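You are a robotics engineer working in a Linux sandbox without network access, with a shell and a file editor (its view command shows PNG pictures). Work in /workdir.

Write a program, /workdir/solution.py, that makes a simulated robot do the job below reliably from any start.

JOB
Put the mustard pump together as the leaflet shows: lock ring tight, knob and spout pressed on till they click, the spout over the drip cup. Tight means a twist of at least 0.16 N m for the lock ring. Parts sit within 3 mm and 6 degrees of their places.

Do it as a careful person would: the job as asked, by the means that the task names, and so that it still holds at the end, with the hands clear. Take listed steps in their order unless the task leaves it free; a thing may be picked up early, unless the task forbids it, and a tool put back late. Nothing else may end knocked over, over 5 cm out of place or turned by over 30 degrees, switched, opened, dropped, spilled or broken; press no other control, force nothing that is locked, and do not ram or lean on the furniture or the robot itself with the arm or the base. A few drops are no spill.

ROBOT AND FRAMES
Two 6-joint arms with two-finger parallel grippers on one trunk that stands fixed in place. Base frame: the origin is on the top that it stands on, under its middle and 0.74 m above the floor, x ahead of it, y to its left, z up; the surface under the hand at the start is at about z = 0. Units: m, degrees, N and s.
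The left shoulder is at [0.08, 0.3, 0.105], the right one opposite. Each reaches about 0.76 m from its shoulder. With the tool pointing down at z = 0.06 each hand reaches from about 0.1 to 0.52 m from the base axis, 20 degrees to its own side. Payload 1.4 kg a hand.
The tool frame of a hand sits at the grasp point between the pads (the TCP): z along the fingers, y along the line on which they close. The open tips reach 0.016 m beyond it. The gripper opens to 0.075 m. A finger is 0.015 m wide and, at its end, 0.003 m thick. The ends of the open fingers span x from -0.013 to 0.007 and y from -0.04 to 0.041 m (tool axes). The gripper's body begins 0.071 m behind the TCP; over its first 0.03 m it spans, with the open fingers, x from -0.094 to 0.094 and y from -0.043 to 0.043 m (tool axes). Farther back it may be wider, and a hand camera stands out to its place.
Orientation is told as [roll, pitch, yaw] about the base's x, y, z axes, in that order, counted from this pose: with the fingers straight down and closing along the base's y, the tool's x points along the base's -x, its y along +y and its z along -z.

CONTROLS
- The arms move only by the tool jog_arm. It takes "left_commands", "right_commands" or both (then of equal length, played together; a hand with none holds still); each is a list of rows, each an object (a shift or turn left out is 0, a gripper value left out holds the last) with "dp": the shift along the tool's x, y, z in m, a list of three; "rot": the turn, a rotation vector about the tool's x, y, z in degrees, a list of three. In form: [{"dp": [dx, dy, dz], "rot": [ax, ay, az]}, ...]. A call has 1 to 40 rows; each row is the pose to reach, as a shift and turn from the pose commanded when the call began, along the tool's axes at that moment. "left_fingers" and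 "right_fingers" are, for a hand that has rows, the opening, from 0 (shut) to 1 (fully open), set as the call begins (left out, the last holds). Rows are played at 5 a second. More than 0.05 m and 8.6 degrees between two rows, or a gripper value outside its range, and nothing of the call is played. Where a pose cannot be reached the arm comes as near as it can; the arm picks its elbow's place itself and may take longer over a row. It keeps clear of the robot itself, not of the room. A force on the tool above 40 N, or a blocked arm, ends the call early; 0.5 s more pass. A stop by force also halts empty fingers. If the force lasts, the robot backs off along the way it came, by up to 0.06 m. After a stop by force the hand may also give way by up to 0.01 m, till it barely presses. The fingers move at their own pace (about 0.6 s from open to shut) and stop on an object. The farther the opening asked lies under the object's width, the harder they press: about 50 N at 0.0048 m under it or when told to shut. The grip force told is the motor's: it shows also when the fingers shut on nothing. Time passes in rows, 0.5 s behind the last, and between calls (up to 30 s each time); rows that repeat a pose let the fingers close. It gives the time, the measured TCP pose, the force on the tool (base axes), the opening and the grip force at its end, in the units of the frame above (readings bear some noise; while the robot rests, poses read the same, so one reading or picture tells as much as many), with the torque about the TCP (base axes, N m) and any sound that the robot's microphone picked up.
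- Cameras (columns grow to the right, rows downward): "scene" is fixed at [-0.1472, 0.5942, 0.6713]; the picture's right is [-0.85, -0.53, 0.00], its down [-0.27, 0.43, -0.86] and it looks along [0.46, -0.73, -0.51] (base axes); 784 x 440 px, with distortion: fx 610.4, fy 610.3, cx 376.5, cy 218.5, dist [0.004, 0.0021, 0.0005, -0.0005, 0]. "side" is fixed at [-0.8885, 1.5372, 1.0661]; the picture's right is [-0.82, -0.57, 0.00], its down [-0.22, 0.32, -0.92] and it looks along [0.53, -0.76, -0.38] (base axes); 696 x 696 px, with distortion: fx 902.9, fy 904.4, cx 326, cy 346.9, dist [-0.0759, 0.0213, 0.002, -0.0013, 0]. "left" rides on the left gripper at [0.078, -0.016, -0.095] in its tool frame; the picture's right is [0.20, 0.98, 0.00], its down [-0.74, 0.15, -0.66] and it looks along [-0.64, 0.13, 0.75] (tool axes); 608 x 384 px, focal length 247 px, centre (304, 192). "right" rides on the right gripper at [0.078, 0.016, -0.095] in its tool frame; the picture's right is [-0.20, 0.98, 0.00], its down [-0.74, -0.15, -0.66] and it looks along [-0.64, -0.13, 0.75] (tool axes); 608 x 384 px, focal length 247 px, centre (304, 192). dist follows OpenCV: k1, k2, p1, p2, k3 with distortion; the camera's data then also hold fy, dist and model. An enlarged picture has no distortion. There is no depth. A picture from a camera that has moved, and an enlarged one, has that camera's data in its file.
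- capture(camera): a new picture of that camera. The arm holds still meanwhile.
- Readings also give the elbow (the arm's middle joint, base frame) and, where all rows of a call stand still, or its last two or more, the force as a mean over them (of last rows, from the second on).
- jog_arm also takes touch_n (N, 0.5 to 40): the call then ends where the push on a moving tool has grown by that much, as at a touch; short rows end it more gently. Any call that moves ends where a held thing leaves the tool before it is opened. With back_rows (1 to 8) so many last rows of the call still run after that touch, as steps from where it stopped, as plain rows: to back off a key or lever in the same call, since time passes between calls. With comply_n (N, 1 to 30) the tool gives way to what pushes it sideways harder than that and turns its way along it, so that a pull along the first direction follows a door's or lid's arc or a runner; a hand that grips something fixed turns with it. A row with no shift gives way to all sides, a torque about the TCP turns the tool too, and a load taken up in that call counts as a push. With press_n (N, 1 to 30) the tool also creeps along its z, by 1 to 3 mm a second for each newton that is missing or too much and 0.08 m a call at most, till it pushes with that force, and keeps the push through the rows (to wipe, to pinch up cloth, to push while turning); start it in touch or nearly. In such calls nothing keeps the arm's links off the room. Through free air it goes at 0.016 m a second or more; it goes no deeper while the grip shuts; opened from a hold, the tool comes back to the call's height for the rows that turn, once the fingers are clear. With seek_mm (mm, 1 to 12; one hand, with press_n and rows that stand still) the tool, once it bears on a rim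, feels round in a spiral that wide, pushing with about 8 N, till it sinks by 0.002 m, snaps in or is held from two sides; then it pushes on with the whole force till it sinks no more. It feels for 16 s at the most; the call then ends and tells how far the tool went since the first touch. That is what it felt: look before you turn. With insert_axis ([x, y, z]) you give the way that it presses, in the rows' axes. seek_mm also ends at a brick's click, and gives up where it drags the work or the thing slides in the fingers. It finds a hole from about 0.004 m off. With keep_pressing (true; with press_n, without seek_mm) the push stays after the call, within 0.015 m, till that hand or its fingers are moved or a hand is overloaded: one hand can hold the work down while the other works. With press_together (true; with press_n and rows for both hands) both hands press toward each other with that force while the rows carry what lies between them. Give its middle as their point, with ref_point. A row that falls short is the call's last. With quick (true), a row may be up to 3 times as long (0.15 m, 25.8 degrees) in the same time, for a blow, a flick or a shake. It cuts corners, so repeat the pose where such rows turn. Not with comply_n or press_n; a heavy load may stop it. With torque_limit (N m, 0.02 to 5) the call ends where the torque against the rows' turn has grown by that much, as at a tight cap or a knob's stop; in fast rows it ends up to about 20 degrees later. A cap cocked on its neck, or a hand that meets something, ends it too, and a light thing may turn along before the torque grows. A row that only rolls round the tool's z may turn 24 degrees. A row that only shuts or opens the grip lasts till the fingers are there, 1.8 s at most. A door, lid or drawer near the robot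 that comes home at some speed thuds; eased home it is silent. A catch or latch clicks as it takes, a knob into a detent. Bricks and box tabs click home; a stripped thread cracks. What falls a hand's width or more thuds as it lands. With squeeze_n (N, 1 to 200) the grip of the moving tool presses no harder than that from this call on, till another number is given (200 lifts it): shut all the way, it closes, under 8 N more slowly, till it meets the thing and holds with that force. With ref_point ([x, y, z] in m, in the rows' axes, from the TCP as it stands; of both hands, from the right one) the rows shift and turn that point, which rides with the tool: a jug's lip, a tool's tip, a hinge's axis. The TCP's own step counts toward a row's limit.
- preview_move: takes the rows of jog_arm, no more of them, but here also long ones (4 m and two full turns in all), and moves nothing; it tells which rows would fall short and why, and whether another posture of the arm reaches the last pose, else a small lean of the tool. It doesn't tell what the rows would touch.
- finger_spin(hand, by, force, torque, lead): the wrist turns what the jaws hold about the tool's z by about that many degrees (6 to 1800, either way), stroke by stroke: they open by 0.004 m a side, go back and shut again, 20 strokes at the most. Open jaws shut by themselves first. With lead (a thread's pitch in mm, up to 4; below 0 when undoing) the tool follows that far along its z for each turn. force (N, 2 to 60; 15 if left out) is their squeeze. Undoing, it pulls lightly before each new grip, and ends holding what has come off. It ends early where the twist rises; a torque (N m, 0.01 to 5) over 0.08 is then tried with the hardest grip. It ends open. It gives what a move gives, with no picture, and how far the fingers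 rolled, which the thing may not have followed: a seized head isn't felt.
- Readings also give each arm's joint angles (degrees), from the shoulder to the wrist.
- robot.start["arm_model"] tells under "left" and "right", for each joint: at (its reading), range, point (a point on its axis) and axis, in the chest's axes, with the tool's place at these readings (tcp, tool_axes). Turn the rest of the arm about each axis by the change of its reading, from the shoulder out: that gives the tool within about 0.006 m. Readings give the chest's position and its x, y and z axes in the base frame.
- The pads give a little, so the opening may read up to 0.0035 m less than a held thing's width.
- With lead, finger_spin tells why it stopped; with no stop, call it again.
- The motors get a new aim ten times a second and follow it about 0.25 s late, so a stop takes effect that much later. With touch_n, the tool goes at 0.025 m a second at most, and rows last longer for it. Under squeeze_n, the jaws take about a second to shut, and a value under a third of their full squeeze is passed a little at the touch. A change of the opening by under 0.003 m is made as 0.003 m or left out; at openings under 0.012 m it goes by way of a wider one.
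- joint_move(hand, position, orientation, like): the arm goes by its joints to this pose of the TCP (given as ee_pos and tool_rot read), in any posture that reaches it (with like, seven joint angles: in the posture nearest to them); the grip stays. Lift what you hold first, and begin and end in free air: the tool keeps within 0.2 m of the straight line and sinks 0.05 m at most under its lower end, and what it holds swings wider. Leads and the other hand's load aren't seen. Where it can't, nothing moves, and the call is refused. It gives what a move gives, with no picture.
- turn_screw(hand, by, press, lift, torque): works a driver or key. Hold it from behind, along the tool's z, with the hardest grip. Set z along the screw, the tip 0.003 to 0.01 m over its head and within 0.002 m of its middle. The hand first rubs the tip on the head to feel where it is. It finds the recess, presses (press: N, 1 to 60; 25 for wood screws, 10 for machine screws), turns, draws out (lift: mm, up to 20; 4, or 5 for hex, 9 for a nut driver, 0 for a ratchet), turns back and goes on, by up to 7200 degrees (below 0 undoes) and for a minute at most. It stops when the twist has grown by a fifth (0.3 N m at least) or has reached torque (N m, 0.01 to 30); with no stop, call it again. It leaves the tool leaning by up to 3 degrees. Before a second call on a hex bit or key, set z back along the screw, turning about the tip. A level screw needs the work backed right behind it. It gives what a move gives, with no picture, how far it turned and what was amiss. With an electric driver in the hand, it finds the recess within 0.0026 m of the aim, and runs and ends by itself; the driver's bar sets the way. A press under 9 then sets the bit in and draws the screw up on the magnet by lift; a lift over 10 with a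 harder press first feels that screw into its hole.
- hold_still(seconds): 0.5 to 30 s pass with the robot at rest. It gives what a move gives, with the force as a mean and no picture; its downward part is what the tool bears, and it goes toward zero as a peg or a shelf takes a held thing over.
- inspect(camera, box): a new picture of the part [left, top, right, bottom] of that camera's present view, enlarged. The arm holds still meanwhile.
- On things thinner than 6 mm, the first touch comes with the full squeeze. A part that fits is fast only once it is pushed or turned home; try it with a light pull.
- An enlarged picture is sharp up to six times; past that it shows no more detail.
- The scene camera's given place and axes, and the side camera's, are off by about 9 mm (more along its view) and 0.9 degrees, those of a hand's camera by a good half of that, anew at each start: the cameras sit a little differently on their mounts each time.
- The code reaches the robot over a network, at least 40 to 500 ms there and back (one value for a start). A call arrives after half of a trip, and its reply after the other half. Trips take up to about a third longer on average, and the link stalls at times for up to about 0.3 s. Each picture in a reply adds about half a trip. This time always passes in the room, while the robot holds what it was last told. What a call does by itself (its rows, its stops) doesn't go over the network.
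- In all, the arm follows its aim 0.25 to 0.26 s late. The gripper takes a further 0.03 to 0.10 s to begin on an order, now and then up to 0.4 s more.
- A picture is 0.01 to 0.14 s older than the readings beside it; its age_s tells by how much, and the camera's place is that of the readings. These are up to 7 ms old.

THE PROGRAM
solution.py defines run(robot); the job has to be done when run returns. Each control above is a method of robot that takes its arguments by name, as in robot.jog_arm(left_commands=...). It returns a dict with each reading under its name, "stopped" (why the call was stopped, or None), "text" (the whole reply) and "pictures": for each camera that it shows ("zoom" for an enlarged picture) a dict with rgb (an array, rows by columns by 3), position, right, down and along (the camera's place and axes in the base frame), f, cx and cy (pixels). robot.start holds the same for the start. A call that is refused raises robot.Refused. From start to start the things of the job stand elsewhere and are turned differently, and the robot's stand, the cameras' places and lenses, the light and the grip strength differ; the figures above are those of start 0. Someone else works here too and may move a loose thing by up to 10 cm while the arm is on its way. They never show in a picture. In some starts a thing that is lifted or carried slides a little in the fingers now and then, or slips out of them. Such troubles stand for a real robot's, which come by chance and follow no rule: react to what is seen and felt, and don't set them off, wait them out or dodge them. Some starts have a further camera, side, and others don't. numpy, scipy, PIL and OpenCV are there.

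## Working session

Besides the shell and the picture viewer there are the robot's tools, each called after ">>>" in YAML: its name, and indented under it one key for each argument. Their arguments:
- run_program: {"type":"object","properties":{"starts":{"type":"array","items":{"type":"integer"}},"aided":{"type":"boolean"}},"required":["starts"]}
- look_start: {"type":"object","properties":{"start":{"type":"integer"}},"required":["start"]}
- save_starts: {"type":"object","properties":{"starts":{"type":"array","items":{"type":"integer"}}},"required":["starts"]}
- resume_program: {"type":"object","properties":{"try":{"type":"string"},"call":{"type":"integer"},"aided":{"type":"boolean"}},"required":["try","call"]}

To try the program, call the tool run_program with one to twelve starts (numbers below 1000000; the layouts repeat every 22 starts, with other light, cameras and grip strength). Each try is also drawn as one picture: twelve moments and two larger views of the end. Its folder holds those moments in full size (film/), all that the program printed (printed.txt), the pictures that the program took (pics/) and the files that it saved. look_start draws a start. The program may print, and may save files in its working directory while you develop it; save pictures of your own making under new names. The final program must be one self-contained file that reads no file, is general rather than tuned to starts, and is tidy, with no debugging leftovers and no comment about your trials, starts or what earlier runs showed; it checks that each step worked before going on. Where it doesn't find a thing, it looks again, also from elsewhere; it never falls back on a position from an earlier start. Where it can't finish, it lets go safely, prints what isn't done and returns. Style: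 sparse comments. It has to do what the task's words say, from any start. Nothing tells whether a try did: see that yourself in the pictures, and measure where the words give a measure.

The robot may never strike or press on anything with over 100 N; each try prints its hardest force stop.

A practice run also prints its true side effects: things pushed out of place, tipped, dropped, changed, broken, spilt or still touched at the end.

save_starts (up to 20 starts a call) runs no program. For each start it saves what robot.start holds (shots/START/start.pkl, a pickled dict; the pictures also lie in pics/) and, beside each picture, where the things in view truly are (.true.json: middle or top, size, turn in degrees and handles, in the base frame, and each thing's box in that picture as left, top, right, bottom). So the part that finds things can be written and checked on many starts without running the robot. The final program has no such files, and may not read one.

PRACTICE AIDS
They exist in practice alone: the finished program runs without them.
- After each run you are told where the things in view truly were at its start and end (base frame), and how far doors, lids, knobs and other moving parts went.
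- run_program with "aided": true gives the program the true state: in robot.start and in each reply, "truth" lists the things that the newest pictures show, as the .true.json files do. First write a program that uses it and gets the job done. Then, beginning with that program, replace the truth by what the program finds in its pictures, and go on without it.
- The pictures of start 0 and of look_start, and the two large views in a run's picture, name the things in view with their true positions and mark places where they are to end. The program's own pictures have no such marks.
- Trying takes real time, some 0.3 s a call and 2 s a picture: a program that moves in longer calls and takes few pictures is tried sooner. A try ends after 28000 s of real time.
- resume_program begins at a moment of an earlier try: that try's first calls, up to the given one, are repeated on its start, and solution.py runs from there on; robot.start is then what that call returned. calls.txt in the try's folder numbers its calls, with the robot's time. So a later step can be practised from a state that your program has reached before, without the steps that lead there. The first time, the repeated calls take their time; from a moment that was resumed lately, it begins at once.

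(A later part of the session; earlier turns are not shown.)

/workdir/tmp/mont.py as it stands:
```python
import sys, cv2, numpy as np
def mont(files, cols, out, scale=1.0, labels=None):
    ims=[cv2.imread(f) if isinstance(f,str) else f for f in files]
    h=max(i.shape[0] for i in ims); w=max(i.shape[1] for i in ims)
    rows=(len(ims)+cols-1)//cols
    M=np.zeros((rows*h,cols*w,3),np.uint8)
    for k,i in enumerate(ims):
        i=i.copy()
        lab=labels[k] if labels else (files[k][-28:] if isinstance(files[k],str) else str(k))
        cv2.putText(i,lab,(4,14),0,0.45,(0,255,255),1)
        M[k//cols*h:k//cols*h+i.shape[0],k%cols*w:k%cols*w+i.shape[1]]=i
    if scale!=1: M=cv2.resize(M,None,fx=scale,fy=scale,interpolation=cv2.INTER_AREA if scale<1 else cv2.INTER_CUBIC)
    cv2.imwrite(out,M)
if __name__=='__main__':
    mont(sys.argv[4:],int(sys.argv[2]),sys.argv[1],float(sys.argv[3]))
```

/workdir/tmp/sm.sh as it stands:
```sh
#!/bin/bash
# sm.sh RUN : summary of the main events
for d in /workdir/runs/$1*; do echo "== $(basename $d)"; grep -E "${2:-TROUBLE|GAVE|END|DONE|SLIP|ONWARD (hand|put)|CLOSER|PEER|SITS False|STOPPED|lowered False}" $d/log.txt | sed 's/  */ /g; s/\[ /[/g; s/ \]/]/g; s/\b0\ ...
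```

```bash
cd /workdir; tmp/sm.sh 032
```

```text
== 032_start17
#38 CLOSER lid True
#53 ONWARD put_down 4.9
#111 DONE lid [-.0 .2 121.5] yaw .2 lean .1 truth [.375, -.156, .151] yaw -90.0 tilt 0 well [.34, -.155] -90.0
#127 ONWARD hand_over 7.6
#128 TROUBLE NoWay no free way for the right arm truth [.409, -.275, .062] yaw 27.0 tilt 95 well [.34, -.155] -90.0
#131 ONWARD hand_over 7.2
#135 SLIP [-1.09 .94 6.24]
#163 SLIP [-.14 .06 -4.66]
#168 SLIP [-.47 .82 -5.21]
#184 STOPPED stopped in row 4 (left hand): the arm was blocked; the commanded pose is now the measured one
#184 TROUBLE Failed the spout does not click truth [.302, -.156, .191] yaw -90.0 tilt 1 well [.34, -.155] -90.0
#196 SLIP [-1.65 2.54 -5.44]
#200 SLIP [-.5 .37 -4.89]
#205 SLIP [-.21 .26 -4.99]
#209 lowered False aside 2.2 h 5.8
#209 TROUBLE Failed the spout does not go in truth [.303, -.155, .191] yaw -91.0 tilt 1 well [.34, -.155] -90.0
#221 SLIP [-.25 -.02 -4.87]
#226 SLIP [-.33 .12 -4.78]
#229 lowered False aside 2.6 h 5.9
#229 TROUBLE Failed the spout does not go in truth [.303, -.156, .191] yaw -90.0 tilt 0 well [.34, -.155] -90.0
#241 SLIP [-.13 .2 -5.34]
#246 SLIP [-.42 .18 -5.13]
#253 STOPPED stopped in row 4 (left hand): the arm was blocked; the commanded pose is now the measured one
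#253 TROUBLE Failed the spout does not click truth [.302, -.155, .191] yaw -90.0 tilt 2 well [.34, -.155] -90.0
#260 SLIP [-1.31 1.8 -4.2]
#265 SLIP [-.25 .13 -4.81]
#270 SLIP [-.61 .47 -5.25]
#277 STOPPED stopped in row 4 (left hand): the arm was blocked; the commanded pose is now the measured one
#277 TROUBLE Failed the spout does not click truth [.301, -.154, .19] yaw -91.0 tilt 3 well [.34, -.155] -90.0
#284 SLIP [-1.02 .92 -4.31]
#288 SLIP [-.06 .28 -4.09]
#309 STOPPED stopped in row 4 (left hand): the arm was blocked; the commanded pose is now the measured one
#309 TROUBLE Failed the spout does not click truth [.302, -.153, .19] yaw -91.0 tilt 5 well [.34, -.155] -90.0
#316 SLIP [-.84 .67 -3.16]
#321 SLIP [-.2 .17 -4.9]
#326 SLIP [-.31 .18 -4.94]
#333 STOPPED stopped in row 4 (left hand): the arm was blocked; the commanded pose is now the measured one
#333 TROUBLE Failed the spout does not click truth [.302, -.154, .19] yaw -91.0 tilt 3 well [.34, -.155] -90.0
#340 SLIP [-.85 .6 -3.33]
#344 SLIP [-.24 .38 -5.37]
#354 STOPPED stopped in row 4 (left hand): the arm was blocked; the commanded pose is now the measured one
#354 TROUBLE Failed the spout does not click truth [.302, -.154, .19] yaw -90.0 tilt 5 well [.34, -.155] -90.0
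#373 STOPPED stopped in row 4 (left hand): the arm was blocked; the commanded pose is now the measured one
#373 TROUBLE Failed the spout does not click truth [.301, -.152, .19] yaw -90.0 tilt 5 well [.34, -.155] -90.0
#392 STOPPED stopped in row 4 (left hand): the arm was blocked; the commanded pose is now the measured one
#392 TROUBLE Failed the spout does not click truth [.3, -.153, .189] yaw -90.0 tilt 5 well [.34, -.155] -90.0
#410 STOPPED stopped in row 4 (left hand): the arm was blocked; the commanded pose is now the measured one
#410 TROUBLE Failed the spout does not click truth [.3, -.152, .189] yaw -90.0 tilt 5 well [.34, -.155] -90.0
#430 STOPPED stopped in row 4 (left hand): the arm was blocked; the commanded pose is now the measured one
#430 TROUBLE Failed the spout does not click truth [.3, -.152, .189] yaw -90.0 tilt 5 well [.34, -.155] -90.0
#449 STOPPED stopped in row 4 (left hand): the arm was blocked; the commanded pose is now the measured one
#449 TROUBLE Failed the spout does not click truth [.3, -.152, .189] yaw -90.0 tilt 5 well [.34, -.155] -90.0
#469 STOPPED stopped in row 4 (left hand): the arm was blocked; the commanded pose is now the measured one
#469 TROUBLE Failed the spout does not click truth [.301, -.152, .189] yaw -90.0 tilt 5 well [.34, -.155] -90.0
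#488 STOPPED stopped in row 4 (left hand): the arm was blocked; the commanded pose is now the measured one
#488 TROUBLE Failed the spout does not click truth [.3, -.152, .189] yaw -90.0 tilt 5 well [.34, -.155] -90.0
#508 STOPPED stopped in row 4 (left hand): the arm was blocked; the commanded pose is now the measured one
#508 TROUBLE Failed the spout does not click truth [.3, -.152, .189] yaw -90.0 tilt 5 well [.34, -.155] -90.0
#520 TROUBLE Failed the spout can't be set in as it is held truth [.301, -.155, .208] yaw -90.0 tilt 1 well [.34, -.155] -90.0
#523 TROUBLE Failed no place to put the spout down truth [.302, -.156, .214] yaw -90.0 tilt 1 well [.34, -.155] -90.0
#526 TROUBLE Failed no place to put the spout down truth [.302, -.156, .218] yaw -90.0 tilt 1 well [.34, -.155] -90.0
#529 TROUBLE Failed no place to put the spout down truth [.302, -.157, .223] yaw -90.0 tilt 2 well [.34, -.155] -90.0
#532 GAVE UP no place to put the spout down
#541 END ['drip cup', 'barrel', 'ball', 'spring', 'plunger', 'lock ring', 'knob', 'spout']
#541 t1073 c116
== 032_start7
#38 CLOSER spout True
#60 SLIP [.5 3.21 3.37]
#70 lowered False aside 6.8 h 12.0
#70 TROUBLE Failed the lid does not go in truth [.374, -.163, .158] yaw -91.0 tilt 3 well [.34, -.155] -90.0
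#77 SLIP [.62 .37 4.18]
#82 SLIP [.13 1.58 2.63]
#99 lowered False aside 8.9 h 11.1
#99 TROUBLE Failed the lid does not go in truth [.375, -.164, .157] yaw -91.0 tilt 3 well [.34, -.155] -90.0
#122 lowered False aside 7.0 h 11.8
#122 TROUBLE Failed the lid does not go in truth [.375, -.163, .157] yaw -91.0 tilt 3 well [.34, -.155] -90.0
#129 SLIP [.79 .69 4.12]
#146 lowered False aside 6.8 h 11.8
#146 TROUBLE Failed the lid does not go in truth [.374, -.163, .158] yaw -91.0 tilt 3 well [.34, -.155] -90.0
#153 SLIP [.45 1.21 3.49]
#175 lowered False aside 7.4 h 11.3
#175 TROUBLE Failed the lid does not go in truth [.375, -.164, .157] yaw -91.0 tilt 3 well [.34, -.155] -90.0
#182 SLIP [.25 .52 3.52]
#204 lowered False aside 1.9 h 5.5
#204 TROUBLE Failed the lid does not go in truth [.375, -.156, .151] yaw -90.0 tilt 0 well [.34, -.155] -90.0
#211 SLIP [.53 1.33 3.81]
#233 lowered False aside 5.6 h 11.0
#233 TROUBLE Failed the lid does not go in truth [.375, -.163, .157] yaw -90.0 tilt 3 well [.34, -.155] -90.0
#240 SLIP [.63 1.03 3.72]
#257 lowered False aside 3.8 h 12.1
#257 TROUBLE Failed the lid does not go in truth [.375, -.161, .158] yaw -90.0 tilt 2 well [.34, -.155] -90.0
#270 SLIP [.4 1.78 .27]
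#275 SLIP [-.11 -.32 3.86]
#285 TROUBLE Failed the lid can't be set in as it is held truth [.375, -.156, .152] yaw -90.0 tilt 1 well [.34, -.155] -90.0
#288 ONWARD put_down 5.0
#340 DONE lid [.2 .1 122.8] yaw .1 lean .3 truth [.376, -.156, .151] yaw -90.0 tilt 0 well [.34, -.155] -90.0
#352 ONWARD hand_over 6.9
#411 DONE spout [-42.0 -.7 140.4] yaw -.4 lean .5 truth [.303, -.156, .19] yaw -91.0 tilt 0 well [.34, -.155] -90.0
#417 END ['drip cup', 'barrel', 'ball', 'spring', 'plunger', 'lock ring', 'knob']
#417 t711 c78
```

```bash
cd /workdir; ls; wc -c src/*; cat solution.py; cat dev/lib.py
```

```text
dev
pics
runs
shots
solution.py
src
start0
tmp
 13434 src/a_geom.py
  6901 src/b_parts.py
  2415 src/c_arm.py
  3254 src/d_hand.py
  8747 src/e_see.py
  2879 src/f_belief.py
 11728 src/g_motion.py
 15646 src/h_room.py
 15200 src/i_find.py
 12250 src/j_plan.py
 16683 src/k_job.py
109137 total
exec(open('/workdir/dev/lib.py').read())
def run(robot): devrun(robot,parts=[LID,SPOUT])
import os; os.environ.setdefault("OPENBLAS_NUM_THREADS","1")
import glob,sys,pickle,json,os,time
sys.path.insert(0,'/workdir/tmp')
from mont import mont
for _f in sorted(glob.glob('/workdir/src/*.py')): exec(compile(open(_f).read(),_f,'exec'))
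np.set_printoptions(precision=2,suppress=True,linewidth=170)
def draw(pic,items,things=(),gamma=.8,scale=1,crop=None,pad=25):
    im=(255*(pic.levels[0][...,::-1]/255)**gamma).astype(np.uint8).copy()
    o=np.zeros(2); us=[outline_in(pic,s,T,things,700) for s,T in items]
    if crop:
        U=np.vstack([u[0] for u in us])
        if len(U)<3: return np.zeros((crop,crop,3),np.uint8)
        c=(U.min(0)+U.max(0))/2; h=(U.max(0)-U.min(0)).max()/2+pad; scale=crop/2/h; o=c-h
    size=(crop,crop) if crop else tuple((pic.size*scale).astype(int))
    im=cv2.warpAffine(im,np.array([[scale,0,-o[0]*scale],[0,scale,-o[1]*scale]]),size,flags=cv2.INTER_CUBIC)
    for u,n,st,J in us:
        for p,s in zip((u-o)*scale,st): cv2.circle(im,(int(round(p[0])),int(round(p[1]))),1 if scale>1.5 else 0,(0,255,0) if s>=0 else (255,0,255),-1)
    return im
def fmt(T): 
    return '[%6.1f %6.1f %6.1f] yaw %6.1f lean %4.1f'%(*(T[:3,3]*1e3),heading(T)/DEG,lean(T)/DEG)
TN={'drip cup':'drip cup','lid':'pump lid','barrel':'pump barrel','ball':'valve ball','plunger':'pump plunger','lock ring':'lock ring','knob':'pump knob','spout':'pump spout','spring':'pump spring'}
class Tap:
    """dev wrapper of the robot: logs calls, keeps the newest truth"""
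    def __init__(s,robot):
        s.robot=robot; s.start=robot.start; s.truth={t['name']:t for t in robot.start.get('truth',[])}; s.n=0; s.clock=0; s.last=robot.start
        s.obs=[]; s.Refused=robot.Refused; s.f=open('log.txt','w'); s.t0=time.process_time()
    def log(s,*a):
        if s.obs: o=s.obs; s.obs=[]; s.log(' obs',' | '.join(o))
        print('#%d t%.0f c%.0f'%(s.n,s.clock,time.process_time()-s.t0),*a,file=s.f,flush=True)
    def __getattr__(s,k):
        def call(**kw):
            r=getattr(s.robot,k)(**kw); s.n+=1
            for t in r.get('truth') or []: s.truth[t['name']]=t
            if 'clock' in r: s.clock=r['clock']; s.last=r
            if r.get('stopped'): s.log('STOPPED',r['stopped'])
            for key in r:
                if 'sound' in key or 'hear' in key: s.log('SOUND',key,r[key])
            return r
        return call
def instrument(tap,save=False):
    global fit_pose
    orig=Room.observe
    def observe(self,pic,name,*a,**k):
        T0=self.pose(name); fit=orig(self,pic,name,*a,**k); nm=getattr(name,'name',name); c=self.shape(name).centre
        d=(apply(fit.T,c[None])-apply(T0,c[None]))[0]*1e3
        if fit.count: tap.obs.append('%s:%s %.2f%s/%d %.1f'%(pic.camera[0],nm[-5:],fit.score,'' if fit.good else '!',fit.count,length(d)))
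        if save and fit.count and (nm not in('well','board') or save>1): cv2.imwrite('o%03d_%s_%s.jpg'%(tap.n,pic.camera[0],nm.replace(' ','')),draw(pic,[(self.shape(name),self.pose(name))],self.screens(name,*k.get('without',())))[::(1 if pic.camera=='scene' else -1),::(1 if pic.camera=='scene' else -1)])
        return fit
    Room.observe=observe
def slim(p): return dict(on_board=getattr(p,'on_board',None),data=p.data,T=p.T,camera=p.camera,blockers=[('c',np.c_[s.c,s.r],B) if isinstance(s,Cloud) else ('s',[FINGERS[1],FINGERS[-1],PALM].index(s),B) for s,B in p.blockers],grey=p.grey)
def fat(d):
    p=Picture(d['data'],d['T'],[(Cloud(b[1]) if b[0]=='c' else (FINGERS[1],FINGERS[-1],PALM)[b[1]],b[2]) for b in d['blockers'] if isinstance(b,tuple)]); p.camera=d['camera']; p.grey=d['grey']; p.on_board=d.get('on_board'); return p
import copyreg
def _part(n): return next(p for p in PARTS if p.name==n)
class _P(pickle.Pickler):
    def persistent_id(s,o):
        if isinstance(o,Part): return ('p',o.name)
        if isinstance(o,Hold): return next(('h',p.name,p.holds.index(o)) for p in PARTS if o in p.holds)
        if isinstance(o,Tap): return ('t',)
        if isinstance(o,Cloud): return ('c',np.c_[o.c,o.r])
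        if o is LEAFLET or o is LEAFLET_ANYWHERE: return ('l',o is LEAFLET)
        if isinstance(o,Picture): return ('pic',slim(o) if hasattr(o,'camera') else dict(data=o.data,T=o.T,camera=None,blockers=[],grey=o.grey))
        if isinstance(o,(Job,Room,Arm,Belief,Planner)) : return None
def save(job,name):
    objs=dict(job=job.__dict__.copy(),room=job.room.__dict__.copy(),belief=job.room.belief.__dict__,arms=[a.__dict__.copy() for a in job.room.arms])
    for k in ('room','plan','finder'): objs['job'].pop(k,None)
    for k in ('belief','arms','robot'): objs['room'].pop(k)
    for a in objs['arms']: a.pop('room')
    objs['n']=job.room.robot.n; objs['truth']=job.room.robot.truth
    _P(open(name+'.pkl','wb')).dump(objs); job.room.robot.log('SAVED',name)
def load(path,tap):
    class U(pickle.Unpickler):
        def persistent_load(s,i): return _part(i[1]) if i[0]=='p' else _part(i[1]).holds[i[2]] if i[0]=='h' else fat(i[1]) if i[0]=='pic' else Cloud(i[1]) if i[0]=='c' else (LEAFLET_ANYWHERE,LEAFLET)[i[1]] if i[0]=='l' else tap
    o=U(open(path,'rb')).load(); job=Job.__new__(Job); room=Room.__new__(Room); b=Belief(); b.__dict__.update(o['belief'])
    room.heard=''; room.wary=False; room.leaflet=(LEAFLET_ANYWHERE,LEAFLET_AT); room.cloths=[]; room.__dict__.update(o['room'],belief=b,robot=tap,arms=[])
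    for a in o['arms']: arm=Arm.__new__(Arm); arm.__dict__.update(dict(bend=np.zeros(6),lead=np.zeros(6),friction=FRICTION),**a); arm.room=room; room.arms.append(arm)
    job.snapped=[]; job.__dict__.update(o['job'],room=room,plan=Planner(room))
    if 'Finder' in globals(): job.finder=Finder(room)
    if tap is not None: tap.n=o['n']; tap.truth=o['truth']
    return job
def wrapm(cls,name,before=None,after=None):
    orig=getattr(cls,name)
    def f(self,*a,**k):
        if before: before(self,*a,**k)
        r=orig(self,*a,**k)
        if after: after(self,r,*a,**k)
        return r
    setattr(cls,name,f)
def trace(tap):
    L=tap.log
    wrapm(Arm,'settle',after=lambda s,r,T,*a,**k: L(' settle',s.hand[0],(s.tool()-T)[:3,3]*1e3))
    wrapm(Arm,'glide',after=lambda s,r,T,*a,**k: sys._getframe(2).f_code.co_name!='settle' and L(' glide',s.hand[0],'z %.1f'%(T[2,3]*1e3),(s.tool()-T)[:3,3]*1e3,'F',tap.last.get(s.hand+'_ft_force'),'T',tap.last.get(s.hand+'_torque')))
    wrapm(Arm,'travel',after=lambda s,r,q,*a,**k: L(' travel',s.hand[0],np.round(q/DEG).astype(int),(s.tool()-s.tool(q))[:3,3]*1e3))
    wrapm(Arm,'grip',after=lambda s,r,*a,**k: L(' grip',s.hand[0],'%.1f'%(s.gap*1e3),tap.last.get(s.hand+'_gripper_force')))
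    wrapm(Room,'hang',before=lambda s,p,par,T,*a,**k: sys._getframe(2).f_code.co_name=='catch_slip' and L(' SLIP',(T-s.pose(p))[:3,3]*1e3))
    wrapm(Job,'lower',before=lambda s,a,p,t,e: L(' lower aside %.1f h %.1f end %.1f'%(s.aside(p)*1e3,s.height(p)*1e3,e*1e3)),after=lambda s,r,a,p,t,e: L(' lowered',r,'aside %.1f h %.1f'%(s.aside(p)*1e3,s.height(p)*1e3)))
    def gt(s,p):
        t=tap.truth.get(TN[p.name]); w=tap.truth.get('mustard well')
        return t and w and 'truth %s yaw %s tilt %s well %s %s'%(t['centre'],t['yaw'],t['tilt'],w['centre'][:2],w['yaw'])
    wrapm(Job,'fit',before=lambda s,p: L('=====',p.name),after=lambda s,r,p: (L('DONE',p.name,fmt(inv(s.room.pose('well'))@s.room.pose(p)),gt(s,p)),save(s,'s_'+p.name.replace(' ',''))))
    wrapm(Job,'recover',before=lambda s,p,e: L('TROUBLE',type(e).__name__,e,gt(s,p)))
    wrapm(Job,'grasp',before=lambda s,a,p,h,G: L('GRASP',p.name,a.hand,p.holds.index(h),'tilt %.0f'%(np.arccos(-(s.room.pose(p)@G)[2,2])/DEG),fmt(s.room.pose(p))))
    wrapm(Job,'pick',after=lambda s,r,p: save(s,'s_held%d'%tap.n))
    wrapm(Job,'peer_in',after=lambda s,r,a,p: L('PEER',p.name,r))
    wrapm(Job,'sits',after=lambda s,r,p: s.over_pump(p) and L('SITS',r,'aside %.1f h %.1f'%(s.aside(p)*1e3,s.height(p)*1e3)))
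    wrapm(Planner,'onward',after=lambda s,r,a,p,h,G,leeway=0: leeway and L('ONWARD',r[1],'%.1f'%r[0]))
    wrapm(Finder,'look_closer',after=lambda s,r,p,spot: L('CLOSER',p.name,r))
    wrapm(Finder,'search',after=lambda s,r,parts,*a: L('FOUND',[(p.name[-4:],(s.room.pose(p)[:3]@np.r_[p.shape.centre,1]*1e3).round().astype(int).tolist(),round(lean(s.room.pose(p))/DEG)) for p in parts]))
def from_truth(job,tap,p):
    room=job.room; t=tap.truth[TN[p.name]]; off=room.pose('board')[:3,3]-np.r_[tap.truth['blue drying board']['centre'][:2],0]
    T=shift(np.array(t['centre'])+off)@turn(EZ,(t['yaw']+90)*DEG)@shift(-p.shape.centre); room.hang(p,'board',T,(2,2,.4),(.3,.3,2)); tap.log('TRUTH',p.name,t)

def devrun(robot,resume=None,parts=None,pics=True):
    tap=Tap(robot); instrument(tap,pics); trace(tap); job=load(resume,tap) if resume else Job(tap)
    try:
        if not resume: job.finder.search(PARTS,job.room.calibrate()); save(job,'s_found')
        for part in parts or PARTS:
            if part not in job.seated: job.fit(part)
    except (Failed,robot.Refused) as e: print('Gave up:',e); tap.log('GAVE UP',e)
    job.withdraw(); tap.log('END',[p.name for p in PARTS if p not in job.seated]); print('left',[p.name for p in PARTS if p not in job.seated])
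```

```bash
cd /workdir; cat src/k_job.py
```

```text
# ---------------------------------------------------------------- the job

SNAPS, HIDDEN = (KNOB, SPOUT), (BALL, SPRING)


class Job:
    def __init__(self, robot):
        self.room = Room(robot)
        self.plan, self.finder = Planner(self.room), Finder(self.room)
        self.seated, self.snapped = [], []

    def holder(self, part):
        return next((arm for arm in self.room.arms if arm.held is part), None)

    def bases(self):
        return ["well"] + [base for base in (LID, BARREL, PLUNGER) if base in self.seated]

    def site(self, part, top):
        """The corners of a box round where a part goes in."""
        goal = self.plan.goal(part)
        mouth = goal[:3, 3] + part.entry * EZ
        return np.vstack([self.room.around(part, raised(goal, top)), mouth + grid((-0.04, 0.04), (-0.04, 0.04), -0.035)])

    def height(self, part):
        return ((self.room.pose(part) - self.plan.goal(part)) @ np.r_[part.shape.centre, 1])[2]

    def aside(self, part):
        return apart(part, self.room.pose(part), raised(self.plan.goal(part), self.height(part)))

    def over_pump(self, part):
        return part in self.room.belief and self.aside(part) < 0.03 and self.height(part) < part.entry + 0.06

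    # ------------------------------------------------------------ measuring

    def gauge(self, cameras, part, points=None):
        """Measures a part with each camera and, where points give the view, the pump too. Gives in how many it was seen."""
        room, arm = self.room, self.holder(part)
        pics = [room.picture(camera, room.around(part) if points is None else points) for camera in cameras]
        if points is not None:
            fits = [room.observe(pic, name) for pic in pics for name in self.bases()]
            if sum(fit.count for fit in fits) > 100 and not any(fit.good for fit in fits):
                raise Shifted("the well is not where it was")
        if arm and arm.camera in cameras:
            self.catch_slip(arm, pics)
        return sum(room.observe(pic, part).good for pic in pics)

    def catch_slip(self, arm, pics):
        """Looks whether the held part has slid or turned between the pads."""
        room, part = self.room, arm.held
        for pic in pics:
            pic.T = room.pose(pic.camera)
        T, screens = room.pose(part), room.screens(part)
        fit = lambda T, mm, deg: fit_pose(part.shape, T, pics, doubt_of(
            part, T, (mm, 0.7, mm), (0.7, deg, 0.7), arm.tool(), arm.hold.frame[:3, 3]), screens, slack=0.7 * MM)
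        down = -T[:3, 2] if part is SPRING else -EZ
        same = fit(T, 1, 1)
        slid = max((fit(shift(k * PITCH * down) @ T, 3, 5) for k in range(-1, 4)), key=Fit.merit)
        if slid.merit() > same.merit() + 0.04:
            room.hang(part, arm.hand, slid.T, (2, 0.5, 2), (0.7, 2, 0.7), arm.tool())
        else:
            room.loosen(part, (0.4, 0.1, 0.4), (0.1, 0.5, 0.1), arm.tool())

    def recheck(self, part, cameras, doubt):
        """Measures a part on the pump anew. Gives in how many pictures it was seen."""
        self.room.loosen_well(doubt, doubt)
        self.room.loosen(part, (0.5 * doubt, 0.5 * doubt, 2 * doubt), doubt)
        return self.gauge(cameras, part, self.site(part, 0.01))

    def peer_in(self, arm, part):
        """Looks down the barrel for a part. Tells whether it is there."""
        room, seat = self.room, self.plan.goal(part)
        mouth = room.pose(BARREL)[:3, 3] + grid((-0.02, 0.02), (-0.02, 0.02), 0.128)
        room.post(arm, apply(seat, BALL.balls[::4, :3]), without=HIDDEN, height=(89, 90), distance=(0.22, 0.32))
        room.hang(part, "well", seat, (2, 2, 1), 1)
        pic = room.picture(arm.camera, mouth)
        for name in (LID, BARREL):
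            room.observe(pic, name)
        return room.observe(pic, part, without=HIDDEN).good

    # ------------------------------------------------------------ taking and leaving

    def grasp(self, arm, part, hold, G):
        room, giver = self.room, self.holder(part)
        at = lambda back: drawn_back(room.pose(part) @ G, back)
        upright = not giver and np.sin(lean(room.pose(part))) < 0.05

        def look(*cameras):
            if not any(self.gauge([camera], part) for camera in cameras):
                raise Failed("the %s is not where it was" % part.name)

        arm.travel(arm.solve(at(APPROACH))[0], hold.open)
        arm.hold = hold
        if not giver:
            room.register(room.picture(arm.camera))
        room.loosen(part, (2, 2, 0.3 if upright else 1), (0.5, 0.5, 2) if upright else 2)
        look(arm.camera)
        self.gauge(["scene"], part)
        arm.settle(at(0.025), tries=1)
        look(arm.camera, "scene")
        for _ in range(3):
            arm.settle(at(0), step=0.005, tries=2)
            self.gauge([arm.camera], part)
            miss = length((arm.tool() - at(0))[:3, 3])
            if miss < (1.3 if part is BALL else 2) * MM:
                break
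        if miss > 6 * MM:
            raise Failed("the hand does not get to the " + part.name)
        if hold.width < 0.013 and not (upright or giver):
            arm.glide(raised(arm.tool(), -3 * MM))
        arm.grip(0, part.squeeze)
        if not -4 * MM < arm.gap - hold.width < 1.5 * MM:
            raise Failed("the grip missed the " + part.name)
        H = arm.carried(part)
        centre, axis = (H @ hold.frame)[:3, 3], (H @ hold.frame)[:3, 2]
        H = shift(-centre[1] * EY) @ about(centre, swing(axis, unit(axis * [1, 0, 1]))) @ H
        room.hang(part, arm.hand, arm.tool() @ H, (1.5, 0.5, 1.5), (1, 2, 1), arm.tool())
        arm.held = part

    def pick(self, part):
        for self.plan.leeway in (0, 2 * MM, 4 * MM):
            cost, *grip = self.plan.first_grip(part)
            if np.isfinite(cost):
                break
        else:
            raise Failed("no grip for the " + part.name)
        arm, hold, G = grip
        self.plan.tried.append(self.room.pose(part) @ G)
        self.grasp(arm, part, hold, G)
        self.lift(arm, 0.045)
        self.gauge([arm.camera], part)

    def lift(self, arm, least):
        """Lifts the held part straight up, and out of the pump if it is in it."""
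        part = arm.held
        out = part.entry + 0.012 - self.height(part) if self.over_pump(part) else 0
        arm.glide(raised(arm.tool(), max(out, least)), 0.004)

    def hand_over(self, arm, part, T, hold, G):
        arm.travel(arm.solve(T @ inv(arm.carried(part)))[0])
        self.gauge([arm.camera, "scene"], part)
        taking = moved(self.room.pose(part) @ G, hand_balls(arm.other.hand, hold.open))
        if clearance(arm.solids(), taking[None])[0] > 4 * MM:
            self.grasp(arm.other, part, hold, G)
            arm.let_go()
            self.gauge([arm.other.camera], part)

    def put_down(self, arm, part, T):
        room, place = self.room, inv(self.room.pose("board")) @ T
        tool = lambda height: raised(room.pose("board") @ place, height) @ inv(arm.carried(part))
        arm.travel(arm.solve(tool(0.035))[0])
        room.register(room.picture(arm.camera))
        self.gauge([arm.camera, "scene"], part)
        arm.settle(tool(0.008), tries=2)
        arm.glide(tool(-0.003), 0.002)
        room.hang(part, "board", room.pose("board") @ place, (3, 3, 0.5), (0.5, 0.5, 3))
        arm.let_go()

    # ------------------------------------------------------------ fitting

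    def place(self, arm, part, spin, drop):
        room, watcher = self.room, arm.other
        hover = max(part.entry, drop) + 0.006
        tool = lambda height: raised(self.plan.goal(part), height) @ spin @ inv(arm.carried(part))
        arm.travel(arm.solve(tool(hover + 0.02))[0])
        sweep = [arm.cloud(arm.solve(T)[0]) for T in (tool(drop), drawn_back(tool(drop), APPROACH))]
        room.post(watcher, self.site(part, hover), sweep, [room.pose(arm.camera)[:3, 3]], PARTS)
        cameras = [arm.camera, watcher.camera, "scene"]
        room.loosen_well(1, 1)
        if not self.gauge(cameras, part, self.site(part, hover + 0.02)):
            raise Failed("the %s is not seen in the hand" % part.name)
        for _ in range(4):
            arm.settle(tool(hover), 0.7 * MM, point=arm.carried(part)[:3, 3])
            self.gauge(cameras[:2], part, self.site(part, hover))
            if self.aside(part) < 1.2 * MM:
                break
        cost, drops = self.plan.placing(arm, part, arm.hold, spin[None] @ inv(arm.carried(part)), 3 * MM)
        if np.isinf(cost[0]) or self.aside(part) > 5 * MM:
            raise Failed("the %s can't be set in as it is held" % part.name)
        room.heard = ""
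        if not self.lower(arm, part, tool, max(drop, drops[0])):
            raise Failed("the %s does not go in" % part.name)
        if part in SNAPS:
            self.press(arm, part)
        room.hang(part, "well", raised(room.pose(part), part.drops[0] * (part is RING) - self.height(part)), 1, 1)
        arm.let_go()
        if not (self.peer_in(watcher, part) or True if part in HIDDEN else self.recheck(part, cameras, 1.5)):
            raise Failed("the %s is not seen in its place" % part.name)

    def lower(self, arm, part, tool, end):
        """Lowers a part in stages, feeling round where it catches. Tells whether it got down to end."""
        beyond, level = 0.004 * (end == 0), self.height(part)
        allowed = 0.006 if end else 0.0045 if part in SNAPS else 0.003
        while level > end:
            level = level - 0.016 if level - end > 0.02 else end
            arm.glide(tool(level - beyond * (level == end)), 0.002)
            if self.height(part) > max(level + 0.003, end + allowed):
                a = np.linspace(0, 5 * np.pi, 30)
                r = np.interp(a, [0, 4 * np.pi, 5 * np.pi], [0.001, 0.004, 0])
                depth = max(level, self.height(part) - 0.01)
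                arm.follow(arm.solve(shift(np.c_[r * np.cos(a), r * np.sin(a), 0 * a]) @ tool(depth - beyond))[0])
                if self.height(part) > max(depth + 0.003, end + allowed):
                    return False
        return True

    def press(self, arm, part):
        """Presses the held part harder and harder till it clicks."""
        room, start = self.room, arm.tool()
        level = lambda: raised(start, (arm.tool() - start)[2, 3])
        with suppress(Stopped):
            for push in range(5, 33, 3):
                if not room.clicked():
                    arm.glide(raised(level(), -2 * MM), push=push)
            arm.glide(level())
        if not room.clicked():
            raise Failed("the %s does not click" % part.name)
        self.snapped.append(part)

    def screw(self, part):
        """Turns a part down stroke by stroke till it bears the twist."""
        room, hold = self.room, part.holds[0]
        arm, G, angle = self.plan.stroke(part)
        upright = lambda: raised(self.plan.goal(part), self.height(part))
        arc = lambda a, b, step: np.linspace(a, b, int(abs(b - a) / (step * DEG)) + 2)[1:]
        sweep = lambda a, b: arm.follow(arm.solve(upright() @ turn(EZ, arc(a, b, 6)) @ G)[0])
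        at, tight = -angle / 2, False
        arm.other.park()
        arm.travel(arm.solve(drawn_back(upright() @ turn(EZ, at) @ G, APPROACH))[0], hold.loose)
        arm.hold = hold
        self.recheck(part, [arm.camera, "scene"], 1.5)
        arm.glide(upright() @ turn(EZ, at) @ G, 0.005)
        for _ in range(int(5 * 2 * np.pi / angle)):
            sweep(at, 0)
            self.recheck(part, [arm.camera], 0.5)
            arm.settle(upright() @ G, 1.5 * MM, tries=2)
            arm.grip(0, 18)
            start, axis, angles = arm.tool(), upright()[:3, 3], arc(0, -angle, 4)
            way = raised(about(axis, turn(EZ, angles)) @ start, angles / (2 * np.pi) * THREAD - 1 * MM)
            try:
                arm.follow(arm.solve(way)[0], torque_limit=0.22)
            except Stopped:
                tight = self.bears_twist(arm, axis)
            at = wrap(heading(arm.tool() @ inv(start)) + angle / 2) - angle / 2
            arm.play([arm.q])
            arm.grip(hold.loose)
            room.hang(part, "well", raised(upright(), max(at / (2 * np.pi) * THREAD, -self.height(part))), 0.5, 0.3)
            if tight:
                break
        sweep(at, -angle / 2)
        arm.glide(drawn_back(arm.tool(), APPROACH), 0.007)
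        if not (tight and self.recheck(part, [arm.camera, "scene"], 1.5) and self.height(part) < 3 * MM):
            raise Failed("the %s is not down and tight" % part.name)

    def bears_twist(self, arm, axis):
        start = arm.tool()
        return any(arm.glide(about(axis, turn(EZ, -angle * DEG)) @ start)[arm.hand + "_torque"][2] > 0.38
                   for angle in (3, 4, 5, 6.5, 8))

    def sits(self, part):
        """Whether a part that no hand holds is in its place, or ready to be screwed down."""
        if part in SNAPS:
            return part in self.snapped and self.aside(part) < 6 * MM
        return self.aside(part) < 4.5 * MM and self.height(part) < (0.014 if part is RING else 0.004)

    def step(self, part):
        arm = self.holder(part)
        if arm:
            G = inv(arm.carried(part))
            cost, name, *how = self.plan.onward(arm, part, arm.hold, G, 1.5 * MM)
            if np.isinf(cost):
                return self.lay_aside(arm)
            getattr(self, name)(arm, part, *how)
        elif self.sits(part):
            if part is RING:
                self.screw(part)
            self.seated.append(part)
        else:
            self.pick(part)

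    def lay_aside(self, arm):
        cost, *place = self.plan.putting_down(arm, arm.held, arm.hold, inv(arm.carried(arm.held)), 12)
        if np.isinf(cost):
            raise Failed("no place to put the %s down" % arm.held.name)
        self.put_down(arm, arm.held, *place)

    # ------------------------------------------------------------ troubles

    def free_hands(self):
        """Takes the hands out of whatever they are close to."""
        for arm in self.room.arms:
            arm.play([arm.q] * 2)
            if arm.held and arm.gap < arm.hold.width - 5 * MM:
                self.room.hang(arm.held, "well", self.room.pose(arm.held), 3, 3)
                arm.held = None
            if arm.held:
                self.lift(arm, 0.01)
            elif arm.hold and arm.room_left(arm.q[None], self.room.things() + [arm.other.cloud()])[0] < 0.01:
                arm.let_go()

    def find_again(self, part):
        """Looks for a part on the pump, if it was last there, and else round about."""
        room, near = self.room, self.over_pump(part)
        arm = room.arms[1]
        if near and part not in HIDDEN:
            for height in (part.drops[0], part.entry):
                room.hang(part, "well", raised(self.plan.goal(part), height), 3, 3)
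                room.post(arm, self.site(part, height), beside=[room.pose("scene")[:3, 3]], without=PARTS)
                arm.other.park()
                if self.recheck(part, [arm.camera, "scene"], 2):
                    return
        elif near and self.peer_in(arm, part):
            return
        self.finder.search([part])

    def recover(self, part, trouble):
        self.free_hands()
        if isinstance(trouble, Shifted):
            self.finder.find_well()
        if not self.holder(part):
            self.find_again(part)

    def fit(self, part):
        self.plan.tried, trouble = [], None
        for _ in range(24):
            try:
                if trouble:
                    self.recover(part, trouble)
                trouble = None
                self.step(part)
            except Lost:
                raise
            except Failed as error:
                trouble = error
            if part in self.seated:
                return
        raise trouble or Failed("the %s does not stay in its place" % part.name)

    def withdraw(self):
        """Puts down what is held and takes the arms away."""
        for arm in self.room.arms:
            with suppress(Failed, self.room.robot.Refused):
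                self.free_hands()
                if arm.held:
                    self.lay_aside(arm)
            with suppress(Failed, self.room.robot.Refused):
                arm.park()

    def assemble(self):
        self.finder.search(PARTS, self.room.calibrate())
        for part in PARTS:
            self.fit(part)


def run(robot):
    job = Job(robot)
    try:
        job.assemble()
    except (Failed, robot.Refused) as error:
        print("Gave up:", error)
    job.withdraw()
    left = [part.name for part in PARTS if part not in job.seated]
    print("Not fitted: " + ", ".join(left) if left else "The pump is put together.")
```

```bash
cd /workdir; cat src/g_motion.py
```

```text
# ---------------------------------------------------------------- moving

STIFFNESS = np.array([80, 80, 80, 40, 10, 10])
FRICTION = np.array([0.25, 0.65, 0.85, 0.95, 0.5, 0.55]) * DEG
OPENING, APPROACH = 0.075, 0.05
RAISED, REST = np.array([[0, -25, 85, 60, 90, 0], [-40, 15, 65, 60, 90, 0]]) * DEG


def read_tool(reply, hand):
    R = Rotation.from_euler("xyz", reply[hand + "_tool_rot"], degrees=True).as_matrix()
    return pose(R, np.array(reply[hand + "_ee_pos"])) @ DOWN


class Arm:
    def __init__(self, room, hand):
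        self.room, self.hand, self.camera = room, hand, hand + " camera"
        self.aim, self.held, self.hold, self.gap = self.q, None, None, OPENING
        self.bend, self.lead, self.friction = np.zeros(6), np.zeros(6), FRICTION

    @property
    def q(self):
        return self.room.belief.q[self.hand]

    @property
    def other(self):
        return next(arm for arm in self.room.arms if arm is not self)

    def tool(self, q=None):
        return forward(self.hand, (self.q if q is None else q) + self.room.belief.joint_error(self.hand))

    def carried(self, name):
        """The pose in the tool's frame of something that rides on it."""
        return inv(self.tool()) @ self.room.belief.pose(name)

    def solve(self, T):
        """Joint angles for tool poses, and how far they keep from the arm's limits."""
        q, left = inverse(self.hand, T)
        q = q - self.room.belief.joint_error(self.hand)
        return q, np.minimum(np.minimum(q - LIMITS[0], LIMITS[1] - q).min(-1), (left - 0.004) * 8)

    def load(self):
        return np.zeros((0, 4)) if self.held is None else moved(self.carried(self.held), self.held.balls)

    def cloud(self, q=None, gap=None):
        q = self.q if q is None else q
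        hand = moved(self.tool(q), hand_balls(self.hand, gap or self.gap, False))
        return Cloud(np.vstack([hand, arm_balls(self.hand, q)])), np.eye(4)

    def solids(self, T=None, gap=None):
        """The hand's exact shape at a tool pose; where none is given, as it is now and with the arm."""
        arm = [] if T is not None else [(Cloud(arm_balls(self.hand, self.q)), np.eye(4))]
        T, gap = self.tool() if T is None else T, self.gap if gap is None else gap
        body = Cloud(hand_balls(self.hand, gap)[-len(BODY_BALLS):])
        return [(FINGERS[side], T @ shift([0, side * gap / 2, 0])) for side in (1, -1)] + [(body, T)] + arm

    def room_left(self, qs, things, gap=None, fine=False, load=np.zeros((0, 4))):
        """The least gap between the arm and the things, or the arm itself, at each set of joint angles."""
        gap, T = self.gap if gap is None else gap, self.tool(qs)
        arm = arm_balls(self.hand, qs + self.room.belief.joint_error(self.hand))
        rough = moved(T, np.vstack([hand_balls(self.hand, gap, False), load]))
        own = (length(rough[:, ::2, None, :3] - arm[:, None, :6, :3]) - rough[:, ::2, None, 3]).min((1, 2)) - 0.035
        hand = moved(T, np.vstack([hand_balls(self.hand, gap), load])) if fine else rough
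        return np.minimum(np.minimum(clearance(things, hand), clearance(things, arm)), own)

    def give(self, q, push):
        """How far the soft joints yield to the load's weight and to a push down through it."""
        if self.held is None:
            return np.zeros(6)
        point = apply(self.carried(self.held), self.held.shape.centre[None] * [[1, 1, 1], [0, 0, 1]])
        forces = self.held.weight, -push
        return sum(jacobian(self.hand, q, p)[2] * f for p, f in zip(point, forces)) / STIFFNESS

    def play(self, aims, push=0, **options):
        """Plays rows of joint angles, ending with a push in N. Gives the last reply."""
        if "fingers" in options:
            options[self.hand + "_fingers"] = float(np.clip(options.pop("fingers") / OPENING, 0, 1))
        bend, at = self.give(aims[-1], push), self.aim + self.bend
        share = ramp(np.arange(1, len(aims) + 1), 0, max(len(aims) - 3, 1))[:, None]
        way = np.vstack([at, aims + self.bend + share * (bend - self.bend)])
        pieces = (self.strides(way) * 0.73).astype(int) + 1
        rows = np.vstack([np.linspace(a, b, n + 1)[1:] for a, b, n in zip(way, way[1:], pieces)])
        for chunk in np.array_split(rows, (len(rows) + 39) // 40):
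            steps, at = untwist(inv(forward(self.hand, at)) @ forward(self.hand, chunk)), chunk[-1]
            options[self.hand + "_commands"] = [{"dp": s[:3].tolist(), "rot": (s[3:] / DEG).tolist()} for s in steps]
            reply = self.room.read(self.room.robot.jog_arm(**options))
            if reply["stopped"]:
                self.aim, self.bend = self.q, np.zeros(6)
                raise Stopped("the %s arm was stopped: %s" % (self.hand, reply["stopped"]))
        self.aim, self.bend = aims[-1], bend
        return reply

    def follow(self, qs, dwell=2, **options):
        """Plays a way with each joint led by its friction, and comes to rest at its end."""
        qs, at, self.lead, leads = np.vstack([qs, [qs[-1]] * dwell]), self.q, np.zeros(6), []
        for q in np.vstack([qs[1:], qs[-1]]):
            moving = np.abs(q - at) > 0.1 * DEG
            self.lead, at = np.where(moving, np.sign(q - at), self.lead), np.where(moving, q, at)
            leads.append(self.lead * self.friction)
        return self.play(np.vstack([qs + leads, qs[-1]]), **options)

    def strides(self, qs):
        """The steps between joint angles, in rows at full pace."""
        T = forward(self.hand, qs)
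        step = untwist(inv(T[:-1]) @ T[1:])
        return np.max([length(step[:, :3]) / 0.035, length(step[:, 3:]) / (6 * DEG),
                       np.abs(np.diff(qs, axis=0)).max(1) / (8 * DEG)], axis=0)

    def rows(self, corners, pace=1.0, things=()):
        """Rows through the corners that start and end gently and go slowly close to the things."""
        way = [self.aim] + list(corners)
        fine = np.vstack([way[0]] + [np.linspace(a, b, 41)[1:] for a, b in zip(way, way[1:])])
        care = np.interp(self.room_left(fine[1:], things, load=self.load()), [0.005, 0.03], [3.5, 1])
        s = np.r_[0, np.cumsum(self.strides(fine) * care + 1e-9)] / pace
        n = int(s[-1]) + 3
        speed = np.minimum(np.minimum(np.arange(1, n + 1), np.arange(n, 0, -1)), 2.5)
        at = np.cumsum(speed) / speed.sum() * s[-1]
        return np.stack([np.interp(at, s, joint) for joint in fine.T], -1)

    def route(self, goal, things, gap):
        """Corners of a free way through the joints' space."""
        load, rng = self.load(), self.room.rng
        ends = np.array([self.q, goal])
        tight = np.minimum(self.room_left(ends, things, gap, load=load) - 0.002, 0.025)

        def free(a, b):
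            qs = np.linspace(a, b, int(np.abs(a - b).max() / (2 * DEG)) + 3)
            away = length(self.tool(qs)[:, None, :3, 3] - self.tool(ends)[:, :3, 3])
            need = (tight + 0.2 * (away - 0.04).clip(0) * (away / 0.15).clip(0, 1)).min(1).clip(None, 0.025)
            return (self.room_left(qs, things, gap, load=load) >= need).all()

        if tight[1] < -0.015:
            return None
        if free(*ends):
            return [goal]
        for count in (40, 120, 300):
            nodes = ends[0] + rng.choice([0, 0, 0.3, 0.5, 0.7, 1, 1], (count, 1)) * (ends[1] - ends[0])
            nodes[:, 1:4] += rng.uniform(0, 1, (count, 1)) ** 1.5 * (RAISED - nodes)[:, 1:4]
            nodes += rng.normal(size=nodes.shape) * rng.uniform(0, count / 8 * DEG, (count, 1))
            off, T = rng.uniform(0, 0.13, (3, count // 2)), self.tool(ends)[np.arange(count // 2) % 2]
            off[1:] *= rng.random(off[1:].shape) < 0.5
            aside = shift(0.3 * off[2, :, None] * rng.normal(size=(count // 2, 3)))
            nodes = np.vstack([nodes, self.solve(aside @ raised(drawn_back(T, off[1]), off[0]))[0]])
            nodes = nodes.clip(LIMITS[0] + 3 * DEG, LIMITS[1] - 3 * DEG)
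            nodes = np.vstack([ends, nodes[self.room_left(nodes, things, gap, load=load) > tight.min()]])
            W = cdist(nodes * [1, 1, 1, 0.7, 0.5, 0.4], nodes * [1, 1, 1, 0.7, 0.5, 0.4]) + 0.2
            W[0, 1] = W[1, 0] = 0
            checked = set()
            for _ in range(4 * count):
                before, way = shortest_path(W, "D", return_predecessors=True, indices=1)[1], [0]
                if before[0] < 0:
                    break
                while way[-1] != 1:
                    way.append(before[way[-1]])
                for a, b in sorted(zip(way, way[1:]), key=min):
                    if (a, b) not in checked and not free(nodes[a], nodes[b]):
                        W[a, b] = W[b, a] = 0
                        break
                    checked.add((a, b))
                else:
                    return list(nodes[way[1:]])
        return None

    def travel(self, goal, fingers=None):
        """Goes to joint angles round whatever is in the way. An empty hand may open or close meanwhile."""
        gap = self.gap if fingers is None else max(self.gap, fingers)
        if np.abs(goal - self.q).max() < 0.5 * DEG and abs(self.gap - (fingers or self.gap)) < 3 * MM:
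            return
        things = lambda: self.room.things(self.held) + [self.other.cloud()]
        apart = self.room_left(goal[None], [self.other.cloud()], gap, load=self.load())[0] > 0.015
        corners = self.route(goal, things(), gap) if apart else None
        if corners is None and self.other.held is None and not self.other.parked():
            self.other.park()
            corners = self.route(goal, things(), gap)
        if corners is None:
            raise NoWay("no free way for the %s arm" % self.hand)
        self.follow(self.rows(corners, 0.8 if self.held else 1.0, things()), 4, **({} if fingers is None else {"fingers": fingers}))
        if length((self.tool() - self.tool(goal))[:3, 3]) > 0.03:
            raise Failed("the %s arm fell short" % self.hand)
        self.learn(0.6)

    def learn(self, share):
        """Puts the last move's miss down partly to a lasting offset and partly to friction."""
        miss = self.q - self.aim
        self.aim = self.aim + share * miss
        self.friction = np.clip(0.95 * self.friction + 0.05 * FRICTION - 0.3 * self.lead * miss.clip(-FRICTION, FRICTION),
                                0.7 * FRICTION, 1.7 * FRICTION)

    def parked(self):
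        return np.abs(self.q - REST).max() < 6 * DEG

    def park(self):
        if not self.parked():
            self.travel(REST)

    def line(self, T, step=0.01):
        """Joint angles along a straight way of the tool from its aim to T."""
        start = self.tool(self.aim)
        d = untwist(inv(start) @ T)
        n = int(max(length(d[:3]), length(d[3:]) * 0.15) / step) + 1
        return self.solve(start @ twist(np.linspace(0, 1, n + 1)[1:, None] * d))[0].clip(*LIMITS)

    def glide(self, T, step=0.01, **options):
        return self.follow(self.line(T, step), **options)

    def settle(self, T, within=1.0 * MM, tries=3, step=0.008, point=np.zeros(3)):
        """Brings the tool to rest at T. Gives how far a point of it is off."""
        for _ in range(tries):
            self.glide(T, step)
            self.learn(0.4)
            off = length((self.tool() - T)[:3] @ np.r_[point, 1])
            if off < within:
                break
        return off

    def grip(self, gap, squeeze=200):
        self.play([self.aim] * 5, fingers=gap, squeeze_n=squeeze)

    def let_go(self):
        """Eases off, opens and draws back."""
        self.play([self.q])
        self.grip(min(max(self.hold.loose, self.gap + 0.008 * (self.gap < self.hold.open - 3 * MM)), OPENING))
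        self.held = None
        self.glide(drawn_back(self.tool(), APPROACH), 0.007)
```

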